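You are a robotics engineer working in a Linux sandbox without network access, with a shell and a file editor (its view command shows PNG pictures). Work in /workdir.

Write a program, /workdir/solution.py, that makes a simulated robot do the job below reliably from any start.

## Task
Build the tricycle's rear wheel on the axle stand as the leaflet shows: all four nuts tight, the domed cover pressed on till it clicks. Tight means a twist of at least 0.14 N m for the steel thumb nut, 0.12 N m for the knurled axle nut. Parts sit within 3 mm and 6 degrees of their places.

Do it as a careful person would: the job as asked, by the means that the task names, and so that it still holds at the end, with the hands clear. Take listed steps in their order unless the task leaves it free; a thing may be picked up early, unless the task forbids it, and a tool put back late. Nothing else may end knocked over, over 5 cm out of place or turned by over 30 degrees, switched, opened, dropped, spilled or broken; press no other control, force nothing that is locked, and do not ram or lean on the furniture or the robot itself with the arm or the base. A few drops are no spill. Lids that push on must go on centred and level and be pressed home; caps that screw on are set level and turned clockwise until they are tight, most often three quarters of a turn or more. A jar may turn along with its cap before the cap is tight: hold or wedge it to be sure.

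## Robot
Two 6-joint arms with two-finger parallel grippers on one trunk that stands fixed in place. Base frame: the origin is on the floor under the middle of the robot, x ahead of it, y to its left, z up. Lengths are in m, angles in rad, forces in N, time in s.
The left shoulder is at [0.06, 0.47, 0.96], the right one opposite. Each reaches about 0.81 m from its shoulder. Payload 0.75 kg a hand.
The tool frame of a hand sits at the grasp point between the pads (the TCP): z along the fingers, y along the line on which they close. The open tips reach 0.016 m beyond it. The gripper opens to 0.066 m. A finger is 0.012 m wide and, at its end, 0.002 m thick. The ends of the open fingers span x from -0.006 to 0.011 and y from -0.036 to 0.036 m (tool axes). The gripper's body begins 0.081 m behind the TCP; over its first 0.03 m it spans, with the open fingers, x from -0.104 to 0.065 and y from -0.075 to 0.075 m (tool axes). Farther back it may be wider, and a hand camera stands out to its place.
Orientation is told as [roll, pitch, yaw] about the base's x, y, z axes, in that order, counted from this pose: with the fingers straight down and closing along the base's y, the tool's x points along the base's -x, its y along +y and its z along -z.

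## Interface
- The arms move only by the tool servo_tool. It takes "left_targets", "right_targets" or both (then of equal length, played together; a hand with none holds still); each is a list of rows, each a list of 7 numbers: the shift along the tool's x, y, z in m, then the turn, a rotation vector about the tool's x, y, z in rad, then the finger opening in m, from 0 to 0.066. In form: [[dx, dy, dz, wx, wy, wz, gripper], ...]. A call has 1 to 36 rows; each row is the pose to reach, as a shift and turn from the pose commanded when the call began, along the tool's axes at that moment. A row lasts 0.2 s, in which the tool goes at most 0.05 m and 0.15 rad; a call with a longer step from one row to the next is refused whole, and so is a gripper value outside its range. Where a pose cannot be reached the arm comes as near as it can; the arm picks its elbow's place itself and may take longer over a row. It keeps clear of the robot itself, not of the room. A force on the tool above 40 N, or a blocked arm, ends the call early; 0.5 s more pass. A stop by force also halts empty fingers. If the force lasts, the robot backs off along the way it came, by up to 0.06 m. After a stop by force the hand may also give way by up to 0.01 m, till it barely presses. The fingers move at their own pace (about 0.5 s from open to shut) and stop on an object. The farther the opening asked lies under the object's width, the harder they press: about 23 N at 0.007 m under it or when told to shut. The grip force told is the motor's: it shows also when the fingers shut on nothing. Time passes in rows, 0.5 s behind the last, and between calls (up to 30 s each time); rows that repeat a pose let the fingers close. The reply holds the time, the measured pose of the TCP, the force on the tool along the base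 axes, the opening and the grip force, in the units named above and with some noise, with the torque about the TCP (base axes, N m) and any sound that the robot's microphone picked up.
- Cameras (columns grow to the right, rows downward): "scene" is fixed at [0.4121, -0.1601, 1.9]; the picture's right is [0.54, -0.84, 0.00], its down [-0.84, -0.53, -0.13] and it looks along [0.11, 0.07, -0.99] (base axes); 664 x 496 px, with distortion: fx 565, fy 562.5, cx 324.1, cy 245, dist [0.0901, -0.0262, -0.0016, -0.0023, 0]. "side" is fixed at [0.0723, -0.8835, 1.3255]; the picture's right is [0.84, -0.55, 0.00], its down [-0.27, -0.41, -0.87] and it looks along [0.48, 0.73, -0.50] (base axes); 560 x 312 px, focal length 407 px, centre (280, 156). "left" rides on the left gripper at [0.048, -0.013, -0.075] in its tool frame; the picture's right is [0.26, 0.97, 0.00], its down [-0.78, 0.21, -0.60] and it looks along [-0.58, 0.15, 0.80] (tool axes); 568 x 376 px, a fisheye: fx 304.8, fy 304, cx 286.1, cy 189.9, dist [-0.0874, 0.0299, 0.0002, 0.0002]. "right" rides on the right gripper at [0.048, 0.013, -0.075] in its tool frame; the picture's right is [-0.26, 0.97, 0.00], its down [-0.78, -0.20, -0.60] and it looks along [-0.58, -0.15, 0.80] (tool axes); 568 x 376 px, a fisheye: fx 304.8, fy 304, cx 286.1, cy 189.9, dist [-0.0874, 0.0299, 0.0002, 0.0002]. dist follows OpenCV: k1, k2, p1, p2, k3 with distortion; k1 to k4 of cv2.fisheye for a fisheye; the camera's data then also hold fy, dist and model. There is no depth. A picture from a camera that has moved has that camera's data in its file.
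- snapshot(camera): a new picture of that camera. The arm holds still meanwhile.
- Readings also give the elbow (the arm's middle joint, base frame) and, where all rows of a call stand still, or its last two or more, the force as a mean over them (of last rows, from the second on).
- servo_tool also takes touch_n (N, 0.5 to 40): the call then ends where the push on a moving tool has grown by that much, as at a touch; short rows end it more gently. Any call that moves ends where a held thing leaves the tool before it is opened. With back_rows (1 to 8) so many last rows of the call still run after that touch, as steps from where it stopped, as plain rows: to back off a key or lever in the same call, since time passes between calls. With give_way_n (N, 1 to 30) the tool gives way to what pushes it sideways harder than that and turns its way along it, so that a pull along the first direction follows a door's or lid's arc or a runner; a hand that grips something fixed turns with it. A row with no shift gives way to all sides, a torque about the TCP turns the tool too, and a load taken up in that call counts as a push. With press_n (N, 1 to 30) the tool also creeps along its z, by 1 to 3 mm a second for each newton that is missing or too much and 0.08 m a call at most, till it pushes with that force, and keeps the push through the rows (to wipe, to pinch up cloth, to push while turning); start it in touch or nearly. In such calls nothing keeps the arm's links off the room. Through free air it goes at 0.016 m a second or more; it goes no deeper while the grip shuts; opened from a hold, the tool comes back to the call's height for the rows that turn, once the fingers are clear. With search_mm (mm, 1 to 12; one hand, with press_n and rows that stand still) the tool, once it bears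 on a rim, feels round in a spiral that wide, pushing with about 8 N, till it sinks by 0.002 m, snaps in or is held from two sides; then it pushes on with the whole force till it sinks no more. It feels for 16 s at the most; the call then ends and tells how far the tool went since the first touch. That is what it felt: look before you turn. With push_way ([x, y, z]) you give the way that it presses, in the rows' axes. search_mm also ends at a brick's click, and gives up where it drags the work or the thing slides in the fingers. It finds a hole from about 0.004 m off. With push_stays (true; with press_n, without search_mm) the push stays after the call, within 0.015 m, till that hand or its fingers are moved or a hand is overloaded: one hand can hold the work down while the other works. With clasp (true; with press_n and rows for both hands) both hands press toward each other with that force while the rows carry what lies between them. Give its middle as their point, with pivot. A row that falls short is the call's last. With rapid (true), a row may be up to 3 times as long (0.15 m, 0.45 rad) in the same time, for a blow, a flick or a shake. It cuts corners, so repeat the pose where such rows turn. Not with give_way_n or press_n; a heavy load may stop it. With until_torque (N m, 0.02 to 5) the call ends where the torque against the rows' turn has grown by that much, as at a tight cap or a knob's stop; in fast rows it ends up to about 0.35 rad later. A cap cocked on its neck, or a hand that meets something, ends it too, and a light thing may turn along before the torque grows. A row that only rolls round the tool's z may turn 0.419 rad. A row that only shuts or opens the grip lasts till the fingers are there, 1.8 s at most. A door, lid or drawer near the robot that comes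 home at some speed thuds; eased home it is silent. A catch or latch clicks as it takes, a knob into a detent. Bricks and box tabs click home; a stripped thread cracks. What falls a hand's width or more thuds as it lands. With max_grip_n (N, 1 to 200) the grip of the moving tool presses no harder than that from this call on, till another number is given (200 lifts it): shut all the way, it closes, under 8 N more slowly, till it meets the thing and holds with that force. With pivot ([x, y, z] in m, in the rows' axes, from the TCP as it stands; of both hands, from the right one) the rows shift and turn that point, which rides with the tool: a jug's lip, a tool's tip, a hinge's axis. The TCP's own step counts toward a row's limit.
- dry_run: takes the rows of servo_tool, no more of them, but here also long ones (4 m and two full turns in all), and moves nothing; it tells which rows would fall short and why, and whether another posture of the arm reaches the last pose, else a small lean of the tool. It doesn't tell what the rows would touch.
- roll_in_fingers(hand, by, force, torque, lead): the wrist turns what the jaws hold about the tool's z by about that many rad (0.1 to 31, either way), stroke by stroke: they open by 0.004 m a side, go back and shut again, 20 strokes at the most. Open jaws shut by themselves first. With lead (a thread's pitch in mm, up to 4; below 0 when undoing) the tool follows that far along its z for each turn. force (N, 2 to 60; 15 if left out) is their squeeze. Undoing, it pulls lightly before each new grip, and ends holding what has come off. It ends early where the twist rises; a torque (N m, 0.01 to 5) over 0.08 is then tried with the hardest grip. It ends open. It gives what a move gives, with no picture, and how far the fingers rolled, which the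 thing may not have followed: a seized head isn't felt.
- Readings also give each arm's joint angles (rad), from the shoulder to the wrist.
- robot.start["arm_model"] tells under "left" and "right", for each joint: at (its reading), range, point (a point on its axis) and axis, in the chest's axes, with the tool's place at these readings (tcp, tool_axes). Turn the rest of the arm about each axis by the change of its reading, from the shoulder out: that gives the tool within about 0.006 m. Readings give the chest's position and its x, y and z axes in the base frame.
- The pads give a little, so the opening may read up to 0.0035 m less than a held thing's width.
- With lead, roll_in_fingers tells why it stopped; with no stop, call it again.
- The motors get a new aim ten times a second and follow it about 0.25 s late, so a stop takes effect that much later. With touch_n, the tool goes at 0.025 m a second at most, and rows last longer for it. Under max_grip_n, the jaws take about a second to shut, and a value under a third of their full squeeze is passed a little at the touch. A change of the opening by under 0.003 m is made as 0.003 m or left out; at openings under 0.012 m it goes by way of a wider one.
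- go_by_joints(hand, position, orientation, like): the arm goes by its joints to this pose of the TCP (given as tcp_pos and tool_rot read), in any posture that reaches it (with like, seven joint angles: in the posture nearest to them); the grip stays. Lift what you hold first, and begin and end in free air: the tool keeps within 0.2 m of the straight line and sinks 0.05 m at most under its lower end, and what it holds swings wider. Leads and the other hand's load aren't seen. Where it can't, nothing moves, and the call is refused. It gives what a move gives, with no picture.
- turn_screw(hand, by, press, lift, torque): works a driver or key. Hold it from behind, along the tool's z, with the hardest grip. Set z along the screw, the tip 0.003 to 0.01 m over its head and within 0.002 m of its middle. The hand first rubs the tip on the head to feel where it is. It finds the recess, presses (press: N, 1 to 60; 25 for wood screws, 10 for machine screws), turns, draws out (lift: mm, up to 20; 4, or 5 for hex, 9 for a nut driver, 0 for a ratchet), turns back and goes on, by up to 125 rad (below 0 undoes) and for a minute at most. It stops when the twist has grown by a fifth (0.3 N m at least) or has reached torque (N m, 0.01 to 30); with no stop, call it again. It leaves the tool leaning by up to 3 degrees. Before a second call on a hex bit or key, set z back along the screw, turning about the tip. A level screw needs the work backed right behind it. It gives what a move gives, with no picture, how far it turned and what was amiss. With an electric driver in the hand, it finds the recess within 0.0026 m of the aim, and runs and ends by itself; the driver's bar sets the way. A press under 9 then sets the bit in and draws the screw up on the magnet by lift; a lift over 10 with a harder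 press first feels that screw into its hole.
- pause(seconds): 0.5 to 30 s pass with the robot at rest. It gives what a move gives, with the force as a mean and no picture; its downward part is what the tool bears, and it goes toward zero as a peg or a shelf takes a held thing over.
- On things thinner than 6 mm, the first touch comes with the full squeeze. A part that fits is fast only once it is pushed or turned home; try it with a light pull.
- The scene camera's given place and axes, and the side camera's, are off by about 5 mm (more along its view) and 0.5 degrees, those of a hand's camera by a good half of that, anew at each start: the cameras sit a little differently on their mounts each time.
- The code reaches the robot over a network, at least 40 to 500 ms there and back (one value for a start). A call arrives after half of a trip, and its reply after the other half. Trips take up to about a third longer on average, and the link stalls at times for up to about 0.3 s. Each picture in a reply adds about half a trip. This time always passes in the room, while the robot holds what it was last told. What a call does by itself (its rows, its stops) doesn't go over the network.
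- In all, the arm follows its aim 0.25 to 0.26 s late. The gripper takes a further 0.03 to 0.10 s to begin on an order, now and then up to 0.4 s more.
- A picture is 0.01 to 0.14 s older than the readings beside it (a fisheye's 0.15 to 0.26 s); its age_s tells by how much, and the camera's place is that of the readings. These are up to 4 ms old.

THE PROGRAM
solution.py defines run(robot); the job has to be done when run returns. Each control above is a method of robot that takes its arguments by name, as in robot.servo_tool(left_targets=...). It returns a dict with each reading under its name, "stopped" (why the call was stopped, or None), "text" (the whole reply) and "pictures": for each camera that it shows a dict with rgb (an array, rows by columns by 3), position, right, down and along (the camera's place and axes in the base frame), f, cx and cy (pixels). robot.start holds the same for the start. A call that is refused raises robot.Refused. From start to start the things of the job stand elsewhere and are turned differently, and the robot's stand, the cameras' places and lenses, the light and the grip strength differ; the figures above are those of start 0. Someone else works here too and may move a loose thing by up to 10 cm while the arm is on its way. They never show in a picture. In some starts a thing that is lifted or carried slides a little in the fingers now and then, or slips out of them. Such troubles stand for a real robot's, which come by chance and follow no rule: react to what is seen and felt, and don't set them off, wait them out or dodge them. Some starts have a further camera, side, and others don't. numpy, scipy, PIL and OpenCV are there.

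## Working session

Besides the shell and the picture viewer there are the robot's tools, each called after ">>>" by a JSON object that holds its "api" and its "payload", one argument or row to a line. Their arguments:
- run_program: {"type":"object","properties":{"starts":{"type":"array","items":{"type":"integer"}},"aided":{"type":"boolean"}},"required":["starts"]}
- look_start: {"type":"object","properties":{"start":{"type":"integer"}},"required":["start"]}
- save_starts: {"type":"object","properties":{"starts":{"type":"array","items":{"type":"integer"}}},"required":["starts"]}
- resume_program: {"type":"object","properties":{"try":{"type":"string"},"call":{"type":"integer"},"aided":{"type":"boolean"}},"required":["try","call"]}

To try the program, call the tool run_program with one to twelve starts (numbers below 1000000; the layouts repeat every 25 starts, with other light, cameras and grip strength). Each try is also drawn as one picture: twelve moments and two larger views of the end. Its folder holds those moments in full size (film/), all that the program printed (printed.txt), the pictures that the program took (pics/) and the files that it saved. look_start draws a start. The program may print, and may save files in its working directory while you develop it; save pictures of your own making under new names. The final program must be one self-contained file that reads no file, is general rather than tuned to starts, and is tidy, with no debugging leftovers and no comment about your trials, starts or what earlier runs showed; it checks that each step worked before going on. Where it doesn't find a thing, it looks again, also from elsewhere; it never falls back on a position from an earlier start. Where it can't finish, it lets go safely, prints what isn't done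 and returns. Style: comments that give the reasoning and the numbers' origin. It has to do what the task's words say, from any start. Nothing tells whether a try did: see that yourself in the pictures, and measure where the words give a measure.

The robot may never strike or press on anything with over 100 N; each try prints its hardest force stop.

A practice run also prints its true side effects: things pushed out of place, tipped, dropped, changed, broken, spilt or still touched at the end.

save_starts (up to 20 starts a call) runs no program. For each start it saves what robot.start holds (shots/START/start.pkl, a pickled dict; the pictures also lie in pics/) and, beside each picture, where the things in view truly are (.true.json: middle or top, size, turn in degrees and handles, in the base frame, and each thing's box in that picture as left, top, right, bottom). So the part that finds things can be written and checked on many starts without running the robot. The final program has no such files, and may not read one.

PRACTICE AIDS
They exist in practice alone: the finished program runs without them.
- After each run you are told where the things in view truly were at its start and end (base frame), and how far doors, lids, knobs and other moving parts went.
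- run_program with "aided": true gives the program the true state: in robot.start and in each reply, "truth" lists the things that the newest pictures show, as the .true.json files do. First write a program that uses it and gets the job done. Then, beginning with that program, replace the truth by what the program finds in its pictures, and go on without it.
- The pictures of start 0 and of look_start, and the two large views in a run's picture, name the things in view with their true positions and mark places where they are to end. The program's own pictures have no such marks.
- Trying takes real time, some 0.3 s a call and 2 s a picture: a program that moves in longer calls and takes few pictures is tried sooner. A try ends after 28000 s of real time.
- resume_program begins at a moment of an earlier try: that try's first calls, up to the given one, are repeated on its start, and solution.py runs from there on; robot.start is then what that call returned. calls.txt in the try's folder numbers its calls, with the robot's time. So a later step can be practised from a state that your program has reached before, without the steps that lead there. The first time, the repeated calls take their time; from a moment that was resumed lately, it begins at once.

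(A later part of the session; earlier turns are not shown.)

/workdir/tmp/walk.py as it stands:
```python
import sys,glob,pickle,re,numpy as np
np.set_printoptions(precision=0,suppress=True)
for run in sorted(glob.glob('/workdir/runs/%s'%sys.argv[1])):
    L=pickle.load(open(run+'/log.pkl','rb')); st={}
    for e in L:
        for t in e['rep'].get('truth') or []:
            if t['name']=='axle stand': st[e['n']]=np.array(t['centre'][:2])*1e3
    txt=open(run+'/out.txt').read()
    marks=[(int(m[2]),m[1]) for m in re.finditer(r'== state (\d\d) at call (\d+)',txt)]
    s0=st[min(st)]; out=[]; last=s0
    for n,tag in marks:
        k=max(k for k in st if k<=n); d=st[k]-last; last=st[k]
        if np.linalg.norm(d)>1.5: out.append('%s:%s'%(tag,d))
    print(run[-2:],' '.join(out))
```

```bash
cd /workdir; cat src/b_fit.py; cat dev/harness.py; cat exp/full.py
```

```text
# ------------------------------------------------------- pictures and edge fits

class View:
    """One picture with its lens and the present estimate of the camera's pose."""

    def __init__(self, picture, cast=1.0):
        self.rgb = (np.asarray(picture["rgb"]) / cast).astype(np.float32)
        self.smooth = cv2.GaussianBlur(self.rgb, (0, 0), 0.6)
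        self.height, self.width = self.rgb.shape[:2]
        self.focal = np.array([picture["f"], picture.get("fy", picture["f"])], float)
        self.centre = np.array([picture["cx"], picture["cy"]], float) - 0.5
        self.dist = np.array(picture.get("dist", np.zeros(5)), float)
        self.fisheye = picture.get("model") == "fisheye"
        axes = np.array([picture["right"], picture["down"], picture["along"]], float).T
        self.R = Rotation.from_matrix(axes).as_matrix()
        self.p = np.array(picture["position"], float)
        self.hidden = np.zeros((self.height, self.width), bool)   # pixels that show the robot
        if self.fisheye:
            # The lens's image circle ends near the corners; beyond it all is black.
            v, u = np.mgrid[:self.height, :self.width]
            self.hidden = np.hypot(u - self.centre[0], v - self.centre[1]) > 0.98 * self.focal[0]
        self.prior = self.field = None

    def edges(self):
        if self.field is None:
            self.field = edge_map(self, 1.0)
        return self.field

    def project(self, X):
        x, y, z = np.moveaxis((X - self.p) @ self.R, -1, 0)
        k = self.dist
        if self.fisheye:
            r = np.hypot(x, y) + 1e-12
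            a = np.arctan2(r, z)
            s = a * a
            gain = a * (1 + s * (k[0] + s * (k[1] + s * (k[2] + s * k[3])))) / r
            return np.stack([x * gain, y * gain], -1) * self.focal + self.centre
        z = np.maximum(z, 1e-3)
        x, y = x / z, y / z
        s = np.minimum(x * x + y * y, 1.5)
        gain = 1 + s * (k[0] + s * (k[1] + s * k[4]))
        return np.stack([x * gain + 2 * k[2] * x * y + k[3] * (s + 2 * x * x),
                         y * gain + k[2] * (s + 2 * y * y) + 2 * k[3] * x * y], -1) * self.focal + self.centre

    def rays(self, uv):
        """Unit directions, in the world, of the pixels uv."""
        K = np.array([[self.focal[0], 0, self.centre[0]], [0, self.focal[1], self.centre[1]], [0, 0, 1]])
        undistort = cv2.fisheye.undistortPoints if self.fisheye else cv2.undistortPoints
        xy = undistort(np.asarray(uv, float).reshape(-1, 1, 2), K, self.dist).reshape(-1, 2)
        return unit(np.c_[xy, np.ones(len(xy))]) @ self.R.T

    def on_plane(self, uv, z):
        d = self.rays(uv)
        return self.p + d * ((z - self.p[2]) / d[:, 2])[:, None]

    def shows(self, uv, border=3):
        u, v = np.rint(uv[..., 0]).astype(int), np.rint(uv[..., 1]).astype(int)
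        inside = (u >= border) & (u < self.width - border) & (v >= border) & (v < self.height - border)
        return inside & ~self.hidden[np.clip(v, 0, self.height - 1), np.clip(u, 0, self.width - 1)]

    def sample(self, uv, image=None):
        image = self.smooth if image is None else image
        flat = uv.reshape(-1, 2).astype(np.float32)
        grid = np.resize(flat, (len(flat) // 1024 + 1, 1024, 2))
        out = cv2.remap(image, grid, None, cv2.INTER_LINEAR, borderMode=cv2.BORDER_REPLICATE)
        return out.reshape((-1,) + image.shape[2:])[:len(flat)].reshape(uv.shape[:-1] + image.shape[2:])


def colour_cast(picture):
    """The tint that a camera gives to grey. The table is the bluest of the large, lit surfaces."""
    rgb = cv2.resize(np.asarray(picture["rgb"]), (64, 48), interpolation=cv2.INTER_AREA).reshape(-1, 3) + 1.0
    rgb = rgb[(rgb.min(1) > 60) & (rgb.max(1) < 235)]
    warmth = rgb[:, 0] / rgb[:, 2]
    low, high = np.percentile(warmth, (8, 25))
    grey = np.median(rgb[(warmth >= low) & (warmth <= high)], 0)
    return grey / grey.mean()


class Shape:
    """A part's form in its own frame (mm in, m stored): solids that hide, and edges that show.

    tubes: (x, y, inner radius, outer radius, bottom, top); boxes: (low corner, high corner);
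    rings: (x, y, radius, height), round edges; walls: (x, y, radius, bottom, top), cylinders whose
    two outlines show; lines: (from, to), straight edges; bends: (radius of the fillet's middle,
    its height, fillet radius, +1 above or -1 below), rounded outer shoulders.
    """

    def __init__(self, tubes=(), boxes=(), rings=(), walls=(), lines=(), bends=()):
        self.tubes = np.array(tubes, float).reshape(-1, 6) * MM
        self.boxes = np.array(boxes, float).reshape(-1, 2, 3) * MM
        self.rings = np.array(rings, float).reshape(-1, 4) * MM
        self.walls = np.array(walls, float).reshape(-1, 5) * MM
        self.lines = np.array(lines, float).reshape(-1, 2, 3) * MM
        self.bends = np.array(bends, float).reshape(-1, 4) * MM

    def joined(self, other, place, central, names=("tubes", "rings", "walls")):
        """This shape with what of another one, upright at `place`, is centred on the z axis, or is not."""
        x, y, z = place
        shifts = {"tubes": (x, y, 0, 0, z, z), "rings": (x, y, 0, z), "walls": (x, y, 0, z, z)}
        both = copy.copy(self)
        for name in names:
            rows = getattr(other, name) + shifts[name]
            rows = rows[(np.hypot(rows[:, 0], rows[:, 1]) < 1 * MM) == central]
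            setattr(both, name, np.vstack([getattr(self, name), rows]))
        return both

    def outline(self, eye, step):
        """Edge points seen from `eye`, `step` radians apart: places, tangents, the edge's number."""
        points, tangents = [], []

        def straight(a, b):
            n = int(np.clip(norm(b - a) / (step * norm((a + b) / 2 - eye)), 2, 120))
            points.append(a + np.outer((np.arange(n) + 0.5) / n, b - a))
            tangents.append(np.tile(unit(b - a), (n, 1)))

        def spokes(centre, r):
            n = int(np.clip(2 * np.pi * r / (step * norm(centre - eye)), 10, 200))
            a = np.arange(n) * 2 * np.pi / n
            return np.c_[np.cos(a), np.sin(a), 0 * a]

        for x, y, r, z in self.rings:
            out = spokes(np.array([x, y, z]), r)
            points.append((x, y, z) + r * out)
            tangents.append(cross(UP, out))
        for x, y, r, z0, z1 in self.walls:
            to_eye = eye[:2] - (x, y)
            half = np.arccos(min(r / (norm(to_eye) + 1e-9), 1.0))
            for side in (1, -1):
                foot = np.array([x, y, 0]) + r * heading(azimuth_of(to_eye) + side * half)
                straight(*(foot + UP * z for z in (z0, z1)[::side]))
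        for a, b in self.lines:
            straight(a, b)
        for r, z, fillet, side in self.bends:
            out = spokes(UP * z, r + fillet)
            sight = eye - (r * out + UP * z)
            facing = unit(np.outer((sight * out).sum(1), -UP) + sight[:, 2:] * out) * np.sign(sight[:, 2:])
            keep = facing[:, 2] * side >= 0     # where the fillet's surface turns away from the eye
            points.append((r * out + UP * z + fillet * facing)[keep])
            tangents.append(cross(facing, unit(sight))[keep])
        number = np.concatenate([np.full(len(p), i) for i, p in enumerate(points)])
        return np.vstack(points), np.vstack(tangents), number

    def blocks(self, X, eye, slack=0.15 * MM):
        """Which sight lines from the points X to `eye` pass through a solid."""
        d = eye - X
        d[np.abs(d) < 1e-9] = 1e-9
        hit = np.zeros(len(X), bool)
        if len(self.tubes):
            x, y, inner, outer, z0, z1 = (c[:, None] for c in self.tubes.T)
            ox, oy = X[:, 0] - x, X[:, 1] - y
            a, b, c = d[:, 0] ** 2 + d[:, 1] ** 2, ox * d[:, 0] + oy * d[:, 1], ox * ox + oy * oy
            root = np.sqrt(np.maximum(b * b - a * (c - (outer - slack) ** 2), 0))
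            ta, tb = (z0 + slack - X[:, 2]) / d[:, 2], (z1 - slack - X[:, 2]) / d[:, 2]
            t0 = np.maximum(np.maximum(np.minimum(ta, tb), (-b - root) / a), 0)
            t1 = np.minimum(np.minimum(np.maximum(ta, tb), (-b + root) / a), 1)
            widest = np.maximum(a * t0 * t0 + 2 * b * t0 + c, a * t1 * t1 + 2 * b * t1 + c)
            hit |= ((t1 > t0) & (widest > (inner + slack) ** 2)).any(0)
        for low, high in self.boxes:
            ta, tb = (low + slack - X) / d, (high - slack - X) / d
            hit |= np.minimum(np.maximum(ta, tb).min(1), 1) > np.maximum(np.minimum(ta, tb).max(1), 0)
        return hit

    def distance(self, X):
        """From the points X to the nearest solid; 0 inside."""
        gaps = [np.linalg.norm(np.maximum(np.maximum(low - X, X - high), 0), axis=1) for low, high in self.boxes]
        for x, y, inner, outer, z0, z1 in self.tubes:
            r = np.hypot(X[:, 0] - x, X[:, 1] - y)
            gaps.append(np.hypot(r - np.clip(r, inner, outer), X[:, 2] - np.clip(X[:, 2], z0, z1)))
        return np.min(gaps, 0)


class Body:
    """A shape at a pose. `prior` (set by `expect`) frees it in a fit."""

    def __init__(self, kind, p, R=None):
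        self.kind, self.shape = kind, SHAPES.get(kind) or Shape()
        self.p = np.array(p, float)
        self.R = np.eye(3) if R is None else np.array(R)
        self.prior, self.resting, self.merit, self.match, self.seen = None, False, 0.0, 1.0, 0
        self.views = []     # the pictures that last showed it from close by

    def copy(self):
        return copy.copy(self)

    def within(self, p, R):
        """This body as seen from the frame at p, R."""
        return Body(self.kind, (self.p - p) @ R, R.T @ self.R)

    def borne_by(self, p, R):
        """Where this body is when the frame that it is given in is at p, R."""
        return Body(self.kind, p + R @ self.p, R @ self.R)

    @property
    def middle(self):
        return self.p + self.axis * HEIGHT[self.kind] / 2

    @property
    def axis(self):
        return self.R[:, 2]

    @property
    def tilt(self):
        return float(np.arccos(np.clip(self.R[2, 2], -1, 1)))


def expect(thing, shift, tilt, spin=None, axes=np.eye(3)):
    """Free a body or view in the next fit, with these deviations about its present pose."""
    sigma = np.r_[np.broadcast_to(shift, 3), tilt, tilt, tilt if spin is None else spin]
    frame = np.kron(np.eye(2), axes)
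    thing.prior = (thing.p.copy(), thing.R.copy(), frame @ np.diag(sigma ** -2.0) @ frame.T)
    return thing


def visible_edges(view, body, others=(), spacing=3.0):
    """The body's edge points that the view shows: own-frame places, pixels, pixel normals, numbers."""
    local, tangent, number = body.shape.outline((view.p - body.p) @ body.R, spacing / view.focal[0])
    X = body.p + local @ body.R.T
    uv = view.project(X)
    keep = np.flatnonzero(view.shows(uv) & ((X - view.p) @ view.R[:, 2] > 0.01))
    for other in [body] + [o for o in others if o is not body]:
        keep = keep[~other.shape.blocks((X[keep] - other.p) @ other.R, (view.p - other.p) @ other.R)]
    along = unit(view.project(X[keep] + 1e-4 * tangent[keep] @ body.R.T) - uv[keep])
    return local[keep], uv[keep], along[:, ::-1] * (1, -1), number[keep]


def find_edges(view, uv, normal, reach):
    """Along each normal, the offset (px) of the best colour edge within `reach`, and its strength."""
    s = np.arange(-reach - 1.5, reach + 1.51, 0.5)
    line = uv[:, None] + s[None, :, None] * normal[:, None]
    along = (normal[:, ::-1] * (1, -1))[:, None]
    colour = sum(view.sample(line + k * along) for k in (-1.2, 0, 1.2)) / 3
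    step = np.linalg.norm(colour[:, 4:] - colour[:, :-4], axis=2) / 2
    # Dark parts have weak edges in absolute terms, so steps count relative to the brightness.
    step /= np.sqrt(colour[:, 2:-2].mean(2) / 100 + 0.25)
    s, middle = s[3:-3], step[:, 1:-1]
    peak = (middle >= step[:, :-2]) & (middle > step[:, 2:]) & view.shows(line[:, 3:-3], 1)
    merit = np.where(peak, middle / (middle + EDGE_STEP), 0) * np.exp(-0.5 * (s / (0.8 * reach)) ** 2)
    i, row = merit.argmax(1), np.arange(len(uv))
    a, b, c = step[row, i], step[row, i + 1], step[row, i + 2]
    offset = s[i] + 0.25 * np.clip((a - c) / np.minimum(a - 2 * b + c, -1e-6), -1, 1)
    return offset, np.where(merit[row, i] > 0, b * b / (b * b + EDGE_STEP ** 2), 0)


EDGE_STEP = 7.0     # colour change per pixel that counts as half an edge; grain gives about 2
EDGE_SIGMA = 0.8    # px; neighbours err together, so more than the scatter of about 0.3 px


def fit(views, bodies, reaches=(5, 3, 2, 1.5), hiders=()):
    """Move the freed views and bodies until the bodies' edges lie on those of the pictures.

    Each gets `match` (share of the visible outline that lies on an edge), `all_round` (the same
    for the edges of the worst direction) and `seen` (how many points that is of). Each freed thing
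    gets `cov`, its 6 x 6 covariance (shift, turn).
    """
    free = [t for t in list(views) + list(bodies) if t.prior is not None]
    slot = {id(t): slice(6 * i, 6 * i + 6) for i, t in enumerate(free)}
    for reach in reaches:
        groups = []
        for view in views:
            for body in bodies:
                local, uv, normal, _ = visible_edges(view, body, list(bodies) + list(hiders))
                if len(uv):
                    offset, strength = find_edges(view, uv, normal, reach)
                    groups.append((view, body, local, uv + normal * offset[:, None], normal, strength))
        for _ in range(3):
            H, g = np.zeros((6 * len(free),) * 2), np.zeros(6 * len(free))
            for t in free:
                p, R, information = t.prior
                H[slot[id(t)], slot[id(t)]] = information
                g[slot[id(t)]] = information @ np.r_[p - t.p, rotvec(R @ t.R.T)]
            for t in list(views) + list(bodies):
                t.tally = np.zeros((2, 2, 2))
            for view, body, local, target, normal, strength in groups:
                X = body.p + local @ body.R.T
                uv = view.project(X + 1e-5 * np.vstack([np.zeros(3), np.eye(3)])[:, None])
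                miss = ((target - uv[0]) * normal).sum(1)
                grad = ((uv[1:] - uv[0]) * normal).sum(2).T / 1e-5
                J = np.zeros((len(X), len(g)))
                for t, sign in ((body, 1), (view, -1)):
                    if t.prior is not None:
                        J[:, slot[id(t)]] = sign * np.c_[grad, cross(X - t.p, grad)]
                    t.tally += [normal.T * (strength / (1 + (miss / 0.9) ** 4)) @ normal, normal.T @ normal]
                weight = strength / (1 + (miss / (0.3 * reach)) ** 2) ** 2 / EDGE_SIGMA ** 2
                H += J.T @ (J * weight[:, None])
                g += J.T @ (weight * miss)
            if not free:
                break
            change = np.linalg.solve(H, g)
            for t in free:
                t.p = t.p + change[slot[id(t)]][:3]
                t.R = turn(change[slot[id(t)]][3:]) @ t.R
    for t in list(views) + list(bodies):
        found, drawn = t.tally
        t.seen = round(np.trace(drawn))
        t.match = np.trace(found) / max(t.seen, 1)
        t.all_round = np.linalg.eigvals(np.linalg.solve(drawn + np.eye(2), found)).real.min()
    covariance = np.linalg.inv(H)
    for t in free:
        t.cov, t.prior = covariance[slot[id(t)], slot[id(t)]], None


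def edge_map(view, blur):
    """Per pixel, how much of an edge is there and which way it runs (as a doubled angle)."""
    gx, gy = (cv2.Sobel(view.smooth, cv2.CV_32F, *order, scale=1 / 8) for order in ((1, 0), (0, 1)))
    xx, yy, xy = (gx * gx).sum(2), (gy * gy).sum(2), (gx * gy).sum(2)
    total = xx + yy + EDGE_STEP ** 2 * (view.smooth.mean(2) / 100 + 0.25)
    field = np.dstack([xx - yy, 2 * xy]) / total[..., None]
    field[view.hidden] = 0
    return cv2.GaussianBlur(field, (0, 0), blur)


def edge_agreement(view, field, uv, normal):
    """For each of many guesses (first axis of uv): how well the edges there run as the model's."""
    doubled = np.stack([normal[..., 0] ** 2 - normal[..., 1] ** 2, 2 * normal[..., 0] * normal[..., 1]], -1)
    return ((view.sample(uv, field) * doubled).sum(-1) * view.shows(uv, 1)).mean(-1)



# ===================================================================== dev harness
import pickle, os, time, sys, traceback
np.set_printoptions(precision=1, suppress=True, linewidth=200)
NAME={'black axle collar':'collar','studded wheel disc':'studded disc','solid tyre':'tyre','drilled wheel disc':'drilled disc','nylon wheel bush':'bush','thick axle washer':'washer','steel thumb nut':'thumb nut','knurled axle nut':'axle nut','domed axle cover':'cover','axle stand':'stand','wheel board':'board'}


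class Log:
    def __init__(s, robot):
        s.r, s.start, s.Refused, s.n, s.log, s.truth, s.t = robot, robot.start, robot.Refused, 0, [], {}, 0
        s.pic, s.first_truth = 0, None
        s.take(robot.start)

    def take(s, rep):
        s.t = rep.get('t', s.t)
        s.last_truth = rep.get('truth') or []
        for t in s.last_truth:
            if t['name'] not in s.truth: s.truth[t['name']] = t

    def __getattr__(s, n):
        if n.startswith('__'): raise AttributeError(n)
        def f(**kw):
            rep = getattr(s.r, n)(**kw)
            s.n += 1
            s.take(rep)
            s.log.append(dict(n=s.n, call=n, kw=kw, rep={k: v for k, v in rep.items() if k != 'pictures'}))
            if rep.get('stopped') and 'torque grew' not in rep['stopped']: print('!  [%d] stopped: %s' % (s.n, rep['stopped'][:110]))
            if rep.get('heard'): print('%s  [%d] heard %s' % (' ' if rep['heard'] == 'snap' else '!', s.n, rep['heard']))
            return rep
        return f


class Pk(pickle.Pickler):
    def persistent_id(s, o):
        if isinstance(o, Log): return ('robot',)
        if isinstance(o, View) and not getattr(o, 'keep', 0): return ('none',)
        if isinstance(o, Shape) and any(v is o for v in SHAPES.values()): return ('shape', [k for k, v in SHAPES.items() if v is o][0])
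        if isinstance(o, type) and o.__name__ in ('Shape', 'Bench', 'Handler', 'Arm', 'Body', 'View', 'Job') : return ('class', o.__name__)
        return None


class Upk(pickle.Unpickler):
    def persistent_load(s, i):
        return None if i[0] == 'none' else s.robot if i[0] == 'robot' else SHAPES[i[1]] if i[0] == 'shape' else globals()[i[1]]


def save(b, tag):
    with open('state_%s.pkl' % tag, 'wb') as f: Pk(f).dump((b, b.robot.n, b.robot.truth))
    print('== state %s at call %d, t=%.0f, cpu=%.0f' % (tag, b.robot.n, b.robot.t, time.process_time()))


def load(robot, path):
    u = Upk(open(path, 'rb')); u.robot = robot
    b, n, truth = u.load()
    if robot is not None: robot.n, robot.truth = n, truth
    return b


def true_of(b, p):
    w = b.robot.truth['thick axle washer']['centre']
    S = np.array([w[0] + 0.15, w[1] - 0.23, 0.7487])
    yaw = wrap(azimuth_of(b.board.R[:, 0]), np.pi)
    return S + turn(-UP * yaw) @ (p - b.board.p - b.board.R @ AXLE)


def compare(b, things):
    for t in things:
        k = NAME.get(t['name'])
        if k in (None, 'stand', 'board'): continue
        c = [x for x in b.loose if x.kind == k]
        x = min(c, key=lambda x: norm(true_of(b, x.middle) - t['centre']), default=None)
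        if x is None or norm(true_of(b, x.middle) - t['centre']) > 0.03: print('   MISSING', k, t['centre'], t.get('tilt'))
        else:
            e = (true_of(b, x.middle) - t['centre']) * 1e3
            tl = x.tilt / DEG
            if k in EITHER_WAY_UP: tl = min(tl, 180 - tl)
            if norm(e[:2]) > 2 or abs(e[2]) > 2.5 or abs(tl - (t.get('tilt') or 0)) > 4: print('   %s err %s tilt %.0f/%s m %.2f' % (k, e, tl, t.get('tilt'), x.match))
    if len(b.loose + b.built) != 11: print('   count', len(b.loose + b.built), [x.kind for x in b.loose])


def show(view, bodies, name, scale=2, crop=None, hiders=(), gain=1.0):
    im = np.clip(view.rgb[..., ::-1] * gain, 0, 255).astype(np.uint8)
    x0, y0, x1, y1 = [int(c) for c in crop] if crop is not None else (0, 0, view.width, view.height)
    x0 = max(x0, 0); y0 = max(y0, 0)
    im = cv2.resize(im[y0:y1, x0:x1], None, fx=scale, fy=scale, interpolation=cv2.INTER_CUBIC)
    for i, b in enumerate(bodies):
        l, uv, n, num = visible_edges(view, b, list(bodies) + list(hiders))
        for u in uv:
            c = ((u - (x0, y0) + 0.5) * scale - 0.5)
            cv2.circle(im, (int(c[0] * 16), int(c[1] * 16)), 12 if scale >= 2 else 8, [(255, 255, 0), (255, 0, 255), (0, 255, 0), (0, 255, 255)][i % 4], -1, cv2.LINE_AA, 4)
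    if name: cv2.imwrite(name + '.jpg', im, [cv2.IMWRITE_JPEG_QUALITY, 92])
    return im


_look = Bench.look
def look(self, arm, *a, **k):
    view = _look(self, arm, *a, **k)
    view.call = self.robot.n
    with open('view_%03d.pkl' % view.call, 'wb') as f:
        v = copy.copy(view); v.rgb = np.clip(v.rgb, 0, 255).astype(np.uint8); v.smooth = v.field = None; v.keep = 1
        Pk(f).dump((v, self))
    return view
Bench.look = look


class Tee:
    """everything goes to out.txt; only lines that start with ! are printed"""
    def __init__(s, out): s.out, s.f, s.buf = out, open('out.txt', 'w'), ''
    def write(s, t):
        s.f.write(t); s.f.flush(); s.buf += t
        while '\n' in s.buf:
            line, s.buf = s.buf.split('\n', 1)
            if line.startswith(('!', 'Trying', 'Stopped', 'The ')): s.out.write(line + '\n')
    def flush(s): pass


_run = run
def run(robot):
    pickle.dump(robot.start, open('start.pkl', 'wb'))
    robot = Log(robot)
    sys.stdout = Tee(sys.stdout)
    try:
        go(robot)
    except Exception:
        traceback.print_exc(file=sys.stdout); print('! crashed', traceback.format_exc().split('\n')[-2])
    finally:
        pickle.dump(robot.log, open('log.pkl', 'wb'))
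        print('!end: calls %d t=%.0f cpu=%.0f' % (robot.n, robot.t, time.process_time()))


def truth_of(b, body):
    e = true_of(b, body.middle)
    c = [t for t in b.robot.last_truth if NAME.get(t['name']) == body.kind]
    t = min(c, key=lambda t: norm(e - t['centre']), default=None)
    if t is None: return ''
    return 'est-true %s z %.1f tilt %s yaw %s' % ((e - t['centre']) * 1e3, t['foot_top_z'][0] * 1e3 - 748.7, t['tilt'], t['yaw'])


def trace(cls, name, before=None, after=None):
    f = getattr(cls, name)
    def g(self, *a, **k):
        x = before(self, *a, **k) if before else None
        r = f(self, *a, **k)
        if after: after(self, x, r, *a, **k)
        return r
    setattr(cls, name, g)

def say(b, *a): print(' [%d]' % b.robot.n, *a)
def frame(arm): return turn(UP * bearing(arm.pose()[1]))

def t_survey(b, x, r):
    say(b, 'survey: missing', b.missing())
    if b.robot.first_truth and not b.built and not hasattr(b, 'surveyed'): b.surveyed = 1; compare(b, b.robot.first_truth)
trace(Bench, 'survey', after=t_survey)
def t_board(b, x, r, pic): b.robot.first_truth = b.robot.last_truth
trace(Bench, 'find_board', after=t_board)
def t_place(b, x, r, arm, view, *a):
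    if not view.placed: say(b, 'view not placed')
    elif norm(b.axle - x) > 1.2 * MM: say(b, 'stand shifted', (b.axle - x) / MM, 'match %.2f/%.2f' % (view.match, view.stand.match))
trace(Bench, 'place', lambda b, *a: b.axle.copy(), t_place)
def t_pick(b, arm, part, held, giver=None):
    R = hand_for(held, part.p, part.R)[1]
    say(b, 'pick', part.kind, arm.side, 'at', (part.p - b.axle) / MM, 'tilt %.0f' % (part.tilt / DEG), 'slant %.0f az %.0f' % (np.arccos(-held.R[2, 2]) / DEG, bearing(R) / DEG), 'seat ease %.2f' % (b.best_seat(held, b.seats(part.kind))[0] if b.seats(part.kind) else -1))
trace(Handler, 'pick', t_pick)
def t_close(b, x, r, arm, kind):
    if not getattr(b, 'screwing', 0): say(b, '  closed %.1f of %.1f' % (arm.width / MM, GRIPS[kind][0] / MM), b.robot.log[-1]['rep'][arm.side + '_gripper_force'], 'moved', (arm.pose()[0] - x) @ frame(arm) / MM)
trace(Handler, 'close_on', lambda b, arm, kind: arm.pose()[0], t_close)
def t_hold(b, old, body, arm):
    R = arm.pose()[1]
    say(b, '  hold m %.2f/%.2f n %d' % (body.match, body.all_round, body.seen), 'shift', R @ (arm.held.middle - old.middle) @ frame(arm) / MM, 'turn', R @ rotvec(arm.held.R @ old.R.T) @ frame(arm) / DEG, 'w %.1f' % (arm.width / MM), truth_of(b, b.held(arm)[0]))
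trace(Handler, 'check_hold', lambda b, arm: arm.held, t_hold)
trace(Handler, 'set_down', lambda b, arm: say(b, 'set down', arm.side))
def t_settle(arm, n, r, p, R, *a):
    e = (arm.pose()[0] - p) @ frame(arm) / MM
    print('      settle', arm.robot.n - n, e, rotvec(arm.pose()[1] @ R.T) @ frame(arm) / DEG) if norm(e) > 1.5 and arm.robot.n - n else 0
    STATS.append((arm.robot.n - n, norm(e)))
STATS = []
trace(Arm, 'settle', lambda arm, *a: arm.robot.n, t_settle)
def where(b, seat):
    h, = b.held(b.right); s = b.on_wheel(seat, 0); F = frame(b.right)
    return '%s tilt %s' % ((h.p - s.p) @ F / MM, rotvec(h.R @ s.R.T) @ F / DEG)
trace(Job, 'put_on', lambda b, seat: say(b, 'put on', seat.kind, 'ease %.2f' % b.best_seat(b.right.held, [seat])[0], 'angle %.0f' % (b.angle_of(seat) / DEG) * (seat.kind == 'thumb nut')))
for _n in ('line_up', 'wiggle', 'slide_on'):
    trace(Job, _n, after=lambda b, x, r, seat, *a, n=_n: say(b, ' ', n, where(b, seat)))
def t_gauge(b, x, part, view, seat):
    say(b, '  gauge', part and 'm %.2f/%.2f n %d %s tilt %.1f %s' % (part.match, part.all_round, part.seen, (part.p - b.on_wheel(seat, 0).p) / MM, part.tilt / DEG, truth_of(b, part)))
trace(Job, 'gauge', after=t_gauge)
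def t_glide(b, x, r, held, place, azimuth, **k):
    arm = b.right; p, R = arm.pose(); rep = b.robot.log[-1]['rep']
    d = (p - b.hand_on(held, place, bearing(R))[0]) @ turn(UP * azimuth_of(place - arm.shoulder)) / MM
    if not r or norm(d) > globals().get('DMIN', 7) or k.get('until_torque', 0) > 0.07 or not getattr(b, 'screwing', 0):
        say(b, '  glide', k.get('until_torque', ''), 'STOP' * (not r), 'az %.0f -> %.0f (%.0f)' % (x / DEG, bearing(R) / DEG, azimuth / DEG), d, 'Tz %.2f w %.1f t %.1f' % (rep['right_torque'][2], arm.width / MM, rep['t']))
    b.turned = getattr(b, 'turned', 0) + (x - bearing(R)) * (arm.opening == 0)
trace(Job, 'glide', lambda b, *a, **k: bearing(b.right.pose()[1]), t_glide)
def t_screw(b, *a): b.screwing, b.turned = 1, 0; say(b, 'screw')
def t_screwed(b, *a): b.screwing = 0; say(b, 'tight after %.1f turns' % (b.turned / 2 / np.pi))
trace(Job, 'screw', t_screw, t_screwed)
trace(Job, 'turn_wheel', lambda b, seat, h, by: say(b, 'turn wheel from %.0f by %.0f' % (b.angle_of(seat) / DEG, by / DEG)), lambda b, x, r, seat, h, by: say(b, '  now at %.0f' % (b.angle_of(seat) / DEG)))
trace(Job, 'press_dome', lambda b, seat: print('! press dome'))
trace(Arm, 'push', lambda arm, f: print('   push', f) if norm(f) else 0)
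trace(Job, 'enter', after=lambda b, x, r, seat: save(b, '%02d' % len(b.built)))
trace(Job, 'start', after=lambda b, x, r: save(b, '00'))
trace(Job, 'recover', lambda b: save(b, 'mishap%d' % b.robot.n))

def final(b):
    """truth of the finished wheel"""
    b.robot.snapshot(camera='scene'); T = b.robot.last_truth
    S = [t for t in T if t['name'] == 'axle stand']
    s = np.array(STATS); print('settles', len(s), 'mean tries %.2f' % s[:, 0].mean(), 'err pct', np.percentile(s[:, 1], (50, 90, 100))) if len(s) else 0
    for t in T:
        if NAME.get(t['name']): print('  truth', NAME[t['name']], (np.array(t['centre']) - true_of(b, b.axle)) * 1e3, 'tilt', t['tilt'], 'z %.1f' % (t['foot_top_z'][0] * 1e3 - 748.7))
trace(Job, 'finish', after=lambda b, x, r: final(b) if b.robot.truth else 0)

def resume(robot, path, recover=False):
    b = load(robot, path)
    robot.first_truth = None
    try:
        if recover: b.recover()
        for kind in ORDER[len(b.built):]: b.mount(kind)
        print('The wheel is built')
    except Trouble as t: print('Stopped', t)
    b.finish()

class Enough(Exception): pass
T0 = time.time()
_take = Log.take
def take(s, rep):
    _take(s, rep)
    if time.time() - T0 > 105 * 60: raise Enough('real time is up')
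Log.take = take
def t_rec(b):
    b.n_mis = getattr(b, "n_mis", 0) + 1
    if b.n_mis > 7: raise Enough('too many mishaps')
trace(Job, 'recover', t_rec)
trace(Job, 'enter', after=lambda *a: print('   real %.0f min' % ((time.time() - T0) / 60)))

def go(robot):
    _run(robot)
```

```bash
cd /workdir; cat tmp/tl.py; cat tmp/ag2.py; cat tmp/ed.py; ls exp; cat dev/lib3.py; cat tmp/vw.py
```

```text
import sys,glob,pickle,numpy as np
np.set_printoptions(precision=1,suppress=True,linewidth=200)
run=glob.glob('/workdir/runs/0%s'%sys.argv[1].replace('/','_start'))[0]
L=pickle.load(open(run+'/log.pkl','rb'))
for e in L[int(sys.argv[2])-1:int(sys.argv[3])]:
    r=e['rep']; kw=e['kw']
    if e['call']=='snapshot':
        print(e['n'],'snap',kw['camera'],' | '.join('%s %s y%s t%s'%(t['name'].split()[-2][:4]+t['name'].split()[-1][:4],np.array(t['centre'])*1e3,t['yaw'],t['tilt']) for t in r.get('truth') or [] if any(k in t['name'] for k in sys.argv[4:])))
    else:
        s='right' if 'right_targets' in kw else 'left'; rows=kw[s+'_targets']
        print(e['n'],'t%.1f'%r['t'],s[0],len(rows),'rows g%.0f'%(rows[-1][6]*1e3),'R'*bool(kw.get('rapid')),'tcp',np.array(r[s+'_tcp_pos'])*1e3,'yaw %.0f'%np.degrees(r[s+'_tool_rot'][2]),'F',np.array(r[s+'_ft_force']),'Tz %.2f w %.1f'%(r[s+'_torque'][2],r[s+'_gripper_width']*1e3),r.get('heard') or '',(r['stopped'] or '')[:30])
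import sys; sys.path.insert(0,'/workdir/dev')
from again import *
np.set_printoptions(precision=1,suppress=True,linewidth=200)
def patch(g):
    g['say']=lambda *a:0; g['print']=lambda *a,**k:0
    def stand(b):
        t=[t for t in b.robot.last_truth if t['name']=='studded wheel disc']
        return t and np.array(t[0]['centre'][:2])*1e3
    def off(b,held,place):
        p,R=b.right.pose(); return (p-b.hand_on(held,place,g['bearing'](R))[0])@g['turn'](g['UP']*g['azimuth_of'](place-b.right.shoulder))*1e3
    def after(b,x,r,held,place,az,lead,**k):
        F=g['turn'](g['UP']*g['azimuth_of'](place-b.right.shoulder))
        print(b.robot.n,'FWD' if k.get('opening')==0 else '  back','az %.0f'%np.degrees(az),'start',x,'end',off(b,held,place),'lead',(lead@F)[:2]*1e3,'w %.1f'%(b.right.width*1e3),'STOP'*(not r))
    g['trace'](g['Job'],'stroke',lambda b,held,place,az,lead,**k:off(b,held,place),after)
    def gauged(b,x,part,view,seat):
        if part is not None and getattr(b,'screwing',0):
            p,R=b.right.hand_in(view); F=g['turn'](g['UP']*g['bearing'](R))
            print('      nut from pinch (ahead, left, up)',(part.p+part.axis*g['GRIPS'][seat.kind][1]-p-R@g['PINCH'])@F*1e3,'true stand',stand(b))
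    g['trace'](g['Job'],'gauge',after=gauged)
again(sys.argv[1],patch,int(sys.argv[3]),sys.argv[2])
def sub(path, old, new, count=1):
    path = '/workdir/' + path
    s = open(path).read()
    assert s.count(old) >= 1, (path, old[:70])
    open(path, 'w').write(s.replace(old, new, count))
def between(path, start, end, new):
    path = '/workdir/' + path
    s = open(path).read()
    a = s.index(start); b = s.index(end, a) if end else len(s)
    open(path, 'w').write(s[:a] + new + s[b:])
body.py
e1.py
e10.py
e11.py
e12.py
e13.py
e14.py
e15.py
e16.py
e2.py
e3.py
e4.py
e5.py
e6.py
e7.py
e8.py
e9.py
full.py
r.py
import sys,glob,json,pickle,os,time
sys.path.insert(0,'/workdir/dev')
from plot import *
_src='\n'.join(open(f).read() for f in sorted(glob.glob('/workdir/src/*.py'))+['/workdir/dev/harness.py'])
open('/tmp/_src3.py','w').write(_src)
exec(compile(_src,'/tmp/_src3.py','exec'),globals())
Bench.look=_look
def load_view(f):
    u=Upk(open(f,'rb')); u.robot=None; v,b=u.load()
    v.rgb=v.rgb.astype(np.float32); v.smooth=cv2.GaussianBlur(v.rgb,(0,0),0.6); return v,b
def views_of(run): return sorted(glob.glob(run+'/view_*.pkl'))
def load_pic(f):
    d=json.load(open(f[:-4]+'.json')); d['rgb']=cv2.imread(f)[...,::-1].copy(); return d
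def pics(run,cam=None):
    return sorted(glob.glob(run+'/pics/*_%s.png'%(cam or '*')),key=lambda f:int(os.path.basename(f).split('_')[0]))
def start_truth(s):
    d={}
    for f in glob.glob(f'/workdir/shots/{s%25}/pics/*.true.json'):
        for t in json.load(open(f))['things']: d[(t['name'],tuple(t['centre']))]=t
    return list(d.values())
def label(im,text):
    cv2.putText(im,text,(3,14),0,0.5,(0,0,0),3); cv2.putText(im,text,(3,14),0,0.5,(0,255,255),1); return im
Body.seen=0
import sys; sys.path.insert(0,'/workdir/dev')
from lib3 import *
run=glob.glob('/workdir/runs/0%s'%sys.argv[1].replace('/','_start'))[0]
ims=[]
for n in sys.argv[2:]:
    raw=n.endswith('r'); n=n.rstrip('r')
    v,b=load_view(run+'/view_%03d.pkl'%int(n))
    ims.append(label(show(v,[] if raw else [b.board]+b.things(),None,1),'%s m%.2f'%(n,v.match)))
    print(n,'stand',(b.axle-b.board.p)@b.board.R*1e3,'placed',v.placed,[(x.kind,np.round((x.p-b.axle)*1e3),round(x.tilt/DEG)) for x in b.loose if norm(x.p-v.p)<0.2])
while len(ims)%2 and len(ims)>1: ims.append(0*ims[0])
cv2.imwrite('/workdir/tmp/p.png',np.vstack([np.hstack(ims[i:i+2]) for i in range(0,len(ims),2)]))
```

```bash
cd /workdir; python3 tmp/walk.py '039_*' | cut -c1-220; grep -n "state 09" -A40 runs/039_start65/out.txt | cut -c1-200 | head -70
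```

```text
53 06:[ 2. -1.] 10:[-11.  -1.]
57 06:[-1. -2.] 10:[-19.  -6.]
58 06:[-2. -3.] 07:[-15. -11.] 10:[-22.  -8.]
63 
64 
65 06:[ 2. -1.] 10:[-21.   9.]
69 05:[2. 0.] 06:[4. 1.] 07:[4. 0.] 10:[-6.  2.]
71 07:[2. 0.] 10:[-9.  4.]
73 05:[-1. -2.] 10:[-1.  3.]
79 
86 05:[2. 0.]
93 06:[2. 0.]
222:== state 09 at call 645, t=1344, cpu=144
223-   real 53 min
224- [647] pick axle nut right at [-134.   171.2   -0.1] tilt 0 slant 45 az 40 seat ease 0.73
225- [652]   closed 20.6 of 21.0 32.8 moved [-0.1  0.5  0. ]
226- [654]   hold m 0.86/0.65 n 109 shift [ 0.2 -0.   0.8] turn [-0.3 -0.2  0. ] w 20.6 est-true [-0.6 -0.9 -0.1] z 33.3 tilt 0 yaw 125.0
227- [654] put on axle nut ease 0.73 
228- [656]   hold m 0.88/0.65 n 108 shift [ 0.4 -0.  -0.2] turn [0.2 0.2 0. ] w 20.6 est-true [ 0.1 -0.5 -1. ] z 108.3 tilt 0 yaw 98.0
229- [658]   hold m 0.78/0.56 n 110 shift [ 0.2 -0.  -0.1] turn [ 0.1  0.  -0. ] w 20.6 est-true [-0.1 -0.8 -1. ] z 99.3 tilt 1 yaw 98.0
230- [663]   hold m 0.75/0.60 n 110 shift [-0.8  0.1  0.2] turn [-0.   0.2  0. ] w 20.6 est-true [-0.1 -0.9 -1.1] z 96.3 tilt 0 yaw 98.0
231- [663]   line_up [-1.  -0.2 96.2] tilt [-0.   0.3  0.1]
232- [664]   slide_on [ 1.  -0.3 89.5] tilt [ 0.1 -0.2 -0. ]
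233- [665]   hold m 0.83/0.56 n 109 shift [ 1.  -0.1 -0.3] turn [-0.3  0.3 -0. ] w 20.6 est-true [ 0.3 -0.3 -0.3] z 89.3 tilt 0 yaw 97.0
234- [666]   glide   az 13 -> -2 (-2) [ 1.7 -1.3  1.1] Tz 0.09 w 20.6 t 1378.3
235- [670]   gauge m 0.64/0.61 n 140 [-0.2 -0.1 89.7] tilt 0.8 est-true [-1.7 -0.5  0.4] z 89.3 tilt 0 yaw 82.0
236- [670] screw
237- [682]   glide 0.07  az 71 -> -8 (-8) [-1.   7.6  0.3] Tz 0.10 w 20.4 t 1413.8
238- [684]   glide 0.07  az 72 -> -8 (-8) [-1.5  8.5  0.3] Tz 0.09 w 20.4 t 1419.8
239- [686] stand shifted [-3.9  2.9  0. ] match 0.47/0.37
240- [686]   gauge m 0.80/0.65 n 138 [-0.   0.7 87.8] tilt 0.5 est-true [-0.2  0.2 -0.5] z 88.3 tilt 0 yaw 40.0
241-      settle 1 [ 1.5  0.3 -0.3] [0.  0.  0.4]
242- [696]   glide 0.07  az 72 -> -8 (-8) [-1.1  6.6  2. ] Tz 0.06 w 20.4 t 1453.0
243- [698] stand shifted [-5.2  1.8  0. ] match 0.46/0.36
244- [698]   gauge m 0.76/0.61 n 140 [ 0.2  0.4 86.3] tilt 0.8 est-true [-1.2 -0.3  0. ] z 86.3 tilt 0 yaw -15.0
245- [708]   glide 0.07  az 72 -> -8 (-8) [-1.9  7.1  0.5] Tz 0.10 w 20.4 t 1485.5
246- [710] stand shifted [-3.4  1.8  0. ] match 0.46/0.35
247- [710]   gauge m 0.72/0.56 n 163 [-0.1  0.1 85.1] tilt 0.5 est-true [-0.9 -0.9 -0.2] z 85.3 tilt 0 yaw -52.0
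248- [716]   glide 0.07  az 71 -> -8 (-8) [-2.5  7.3 -0.4] Tz 0.07 w 20.4 t 1507.4
249- [718]   glide 0.07  az 72 -> -8 (-8) [-1.8  7.   0.6] Tz 0.07 w 20.4 t 1513.6
250-      settle 1 [ 1.2  1.9 -0.2] [ 0.3 -0.   0.3]
251- [721]   glide 0.07  az 72 -> -8 (-8) [-2.3  7.8  0.1] Tz 0.06 w 20.8 t 1521.0
252- [723] stand shifted [-7.2  2.1  0. ] match 0.43/0.32
253- [723]   gauge m 0.72/0.52 n 143 [ 0.1  0.4 83.5] tilt 0.6 est-true [-0.9 -0.4 -0.8] z 84.3 tilt 0 yaw -93.0
254-      settle 1 [-1.6 -1.3 -0. ] [ 0.1 -0.2  0. ]
255- [736]   gauge m 0.70/0.52 n 161 [-0.4  0.4 82.6] tilt 0.5 est-true [-1.4 -0.6  0.3] z 82.3 tilt 0 yaw -130.0
256- [739]   glide 0.07 STOP az 72 -> 8 (-8) [0.6 3.2 1.2] Tz -0.20 w 20.4 t 1569.4
257- [743]   glide 0.2 STOP az 72 -> 64 (-8) [-1.1  0.3  0.7] Tz -0.14 w 20.4 t 1576.8
258- [746]   glide 0.2 STOP az 72 -> 63 (-8) [-0.   0.6 -1.2] Tz -0.15 w 20.4 t 1581.5
259- [749]   glide 0.12 STOP az 72 -> 69 (-8) [-1.4  0.1 -1.5] Tz -0.17 w 20.4 t 1585.8
260- [752] tight after 6.0 turns
261- [753]   gauge m 0.55/0.40 n 146 [-0.2  0.3 82.5] tilt 0.1 est-true [-0.8 -1.2  0.2] z 82.3 tilt 0 yaw 115.0
262-== state 10 at call 753, t=1590, cpu=158
```

```bash
cd /workdir; timeout 500 python3 tmp/ag2.py 39/65 09 757 2>&1 | tail -70
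```

```text
676 FWD az -8 start [-0.   0.9  0.9] end [1.  1.1 1.8] lead [-0.5 -0.6] w 20.4 
677   back az 72 start [1.  1.1 1.1] end [ 1.  -1.2  0.9] lead [-0.5  0.6] w 31.4 
678 FWD az -8 start [ 1.  -1.2  1.9] end [0.3 2.1 1.9] lead [-0.7 -1.6] w 20.4 
679   back az 72 start [0.3 2.1 1.2] end [0.3 0.3 0.3] lead [-0.6  0.4] w 31.6 
680 FWD az -8 start [0.3 0.3 1.2] end [-0.6  3.5 -0.8] lead [-0.3 -3.3] w 20.8 
681   back az 72 start [-0.6  3.5 -1.5] end [-0.8  0.1 -0.6] lead [-0.2  0.4] w 30.8 
682 FWD az -8 start [-0.8  0.1  0.3] end [-1.3  4.3  0.3] lead [ 1.  -4.1] w 20.4 
683   back az 72 start [-1.3  4.3 -0.4] end [-0.6  0.  -0.4] lead [0.1 0.4] w 31.4 
684 FWD az -8 start [-0.6  0.   0.6] end [-0.5  4.4  0.3] lead [ 1.  -4.1] w 20.4 
685   back az 72 start [-0.5  4.4 -0.4] end [0.1 0.5 0.1] lead [0.  0.2] w 31.4 
      nut from pinch (ahead, left, up) [ 2.1  4.8 -1.3] true stand [ 640. -101.]
688 FWD az -8 start [0.9 1.2 0.6] end [0.8 0.2 0.8] lead [ 0.7 -4. ] w 20.8 
689   back az 72 start [0.8 0.2 0.1] end [-0.3 -0.5  0.9] lead [0.1 0.4] w 30.8 
690 FWD az -8 start [-0.3 -0.5  1.9] end [-0.5  1.5  1.7] lead [ 1.  -4.1] w 20.4 
691   back az 72 start [-0.5  1.5  1. ] end [ 0.6  0.2 -0. ] lead [-0.2  0.3] w 31.4 
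692 FWD az -8 start [0.6 0.2 0.9] end [0.2 1.2 2.1] lead [ 1.  -4.1] w 20.4 
693   back az 72 start [0.2 1.2 1.4] end [-0.3  0.4  0.5] lead [0.  0.1] w 31.4 
694 FWD az -8 start [-0.3  0.4  1.4] end [-0.6  2.6  0.7] lead [ 1.  -4.1] w 20.4 
695   back az 72 start [-0.6  2.6  0. ] end [-0.   1.2  1.1] lead [ 0.  -0.5] w 31.6 
696 FWD az -8 start [-0.   1.2  2.1] end [-0.1  2.5  2. ] lead [ 1.  -4.1] w 20.4 
697   back az 72 start [-0.1  2.5  1.3] end [-0.   1.2  0.1] lead [ 0.  -1.1] w 31.6 
      nut from pinch (ahead, left, up) [-0.3  4.9 -1.3] true stand [635. -99.]
700 FWD az -8 start [-0.6  0.6  0.8] end [0.8 0.3 1.2] lead [ 0.7 -4. ] w 20.6 
701   back az 72 start [0.8 0.3 0.5] end [ 0.2 -2.1  0.4] lead [-0.1 -0.1] w 30.6 
702 FWD az -8 start [ 0.2 -2.1  1.4] end [-0.7  1.6  0.9] lead [ 0.9 -4.1] w 20.4 
703   back az 72 start [-0.7  1.6  0.2] end [-0.  -0.9 -0.5] lead [-0.1  0.3] w 31.4 
704 FWD az -8 start [-0.  -0.9  0.5] end [0.4 0.7 1.1] lead [ 0.9 -4.1] w 20.4 
705   back az 72 start [0.4 0.7 0.4] end [0.5 0.7 0.8] lead [-0.3  0. ] w 31.6 
706 FWD az -8 start [0.5 0.7 1.7] end [-0.2  1.6  1.1] lead [ 0.9 -4.1] w 20.8 
707   back az 72 start [-0.2  1.6  0.4] end [-0.5 -1.2  0.3] lead [-0.   0.6] w 30.8 
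708 FWD az -8 start [-0.5 -1.2  1.3] end [-1.   3.   0.5] lead [ 0.9 -4.1] w 20.4 
709   back az 72 start [-1.   3.  -0.2] end [-0.4  0.6  0.4] lead [0.2 0.3] w 31.4 
      nut from pinch (ahead, left, up) [ 0.7  3.3 -1.3] true stand [632. -97.]
712 FWD az -8 start [ 0.7 -0.1  0.6] end [-0.2  0.4  0.8] lead [ 0.9 -4.1] w 20.6 
713   back az 72 start [-0.2  0.4  0.1] end [ 0.2 -0.5  0.2] lead [0.1 0.6] w 30.8 
714 FWD az -8 start [ 0.2 -0.5  1.2] end [-0.5  1.8  0.8] lead [ 0.9 -4.1] w 20.4 
715   back az 72 start [-0.5  1.8  0.1] end [-0.3  0.3 -1.1] lead [0.3 0.4] w 31.4 
716 FWD az -8 start [-0.3  0.3 -0.1] end [-1.6  3.1 -0.4] lead [ 0.9 -4.1] w 20.4 
717   back az 72 start [-1.6  3.1 -1.1] end [-0.2  1.2 -0.2] lead [ 0.3 -0.2] w 31.4 
718 FWD az -8 start [-0.2  1.2  0.8] end [-0.9  2.9  0.6] lead [ 0.9 -4.1] w 20.4 
719   back az 72 start [-0.9  2.9 -0.1] end [-0.   2.6 -0.6] lead [ 0.4 -1.5] w 31.4 
721 FWD az -8 start [-0.3  2.2  0.7] end [-1.3  3.7  0.1] lead [ 0.9 -4.1] w 20.8 
722   back az 72 start [-1.3  3.7 -0.6] end [ 0.4  3.6 -0.4] lead [ 0.2 -3.3] w 30.8 
      nut from pinch (ahead, left, up) [-2.2  5.  -0.7] true stand [625. -95.]
725 FWD az -8 start [-0.4 -2.   1. ] end [0.2 0.3 0.8] lead [ 0.9 -4.2] w 20.4 
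726   back az 72 start [0.2 0.3 0.1] end [ 0.5 -5.2  0.1] lead [-0.1 -0.7] w 31.4 
728 FWD az -8 start [-0.1  0.3  0.5] end [0.3 0.3 0.9] lead [ 0.9 -4.1] w 20.8 
729   back az 72 start [0.3 0.3 0.2] end [-0.1 -1.1  0.7] lead [-0.1 -0.2] w 30.8 
730 FWD az -8 start [-0.1 -1.1  1.7] end [1.  0.4 1.5] lead [ 0.6 -4. ] w 20.4 
731   back az 72 start [1.  0.4 0.8] end [-0.6 -0.6 -0. ] lead [0.2 0.1] w 31.4 
732 FWD az -8 start [-0.6 -0.6  1. ] end [-0.2  1.2  0.8] lead [ 0.9 -4.2] w 20.4 
733   back az 72 start [-0.2  1.2  0.1] end [-0.1 -0.6 -0.5] lead [0.2 0.4] w 31.6 
734 FWD az -8 start [-0.1 -0.6  0.5] end [0.4 1.3 0.4] lead [ 0.9 -4.2] w 20.8 
735   back az 72 start [ 0.4  1.3 -0.3] end [ 0.4 -1.5 -0.2] lead [0.  1.2] w 30.8 
      nut from pinch (ahead, left, up) [ 1.7  2.5 -0.9] true stand [624. -94.]
737 FWD az -8 start [ 0.1 -2.3  0.9] end [ 0.3 -0.4  0.7] lead [ 0.7 -4. ] w 20.4 
738   back az 72 start [ 0.3 -0.4 -0. ] end [ 0.6  0.7 -0.2] lead [-0.3  0.8] w 31.4 
739 FWD az -8 start [0.6 0.7 0.7] end [ 1.3 -0.7  1.2] lead [ 0.7 -4. ] w 20.4 STOP
741   back az 72 start [ 1.3 -0.8  0.4] end [-1.9 -0.3 -2.3] lead [1.  0.1] w 26.4 
743 FWD az -8 start [-0.4  0.1  0.3] end [-1.1  0.3  0.7] lead [0. 0.] w 20.4 STOP
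745   back az 72 start [-1.1  0.2 -0. ] end [-0.3 -0.6 -2.2] lead [0.2 0.3] w 26.4 
746 FWD az -8 start [-0.3 -0.6 -1.5] end [-0.   0.6 -1.2] lead [0. 0.] w 20.4 STOP
748   back az 72 start [-0.1  0.5 -1.9] end [-0.1  0.8 -2.1] lead [ 0.  -0.4] w 26.4 
749 FWD az -8 start [-0.1  0.8 -1.4] end [-1.4  0.1 -1.5] lead [0. 0.] w 20.4 STOP
```

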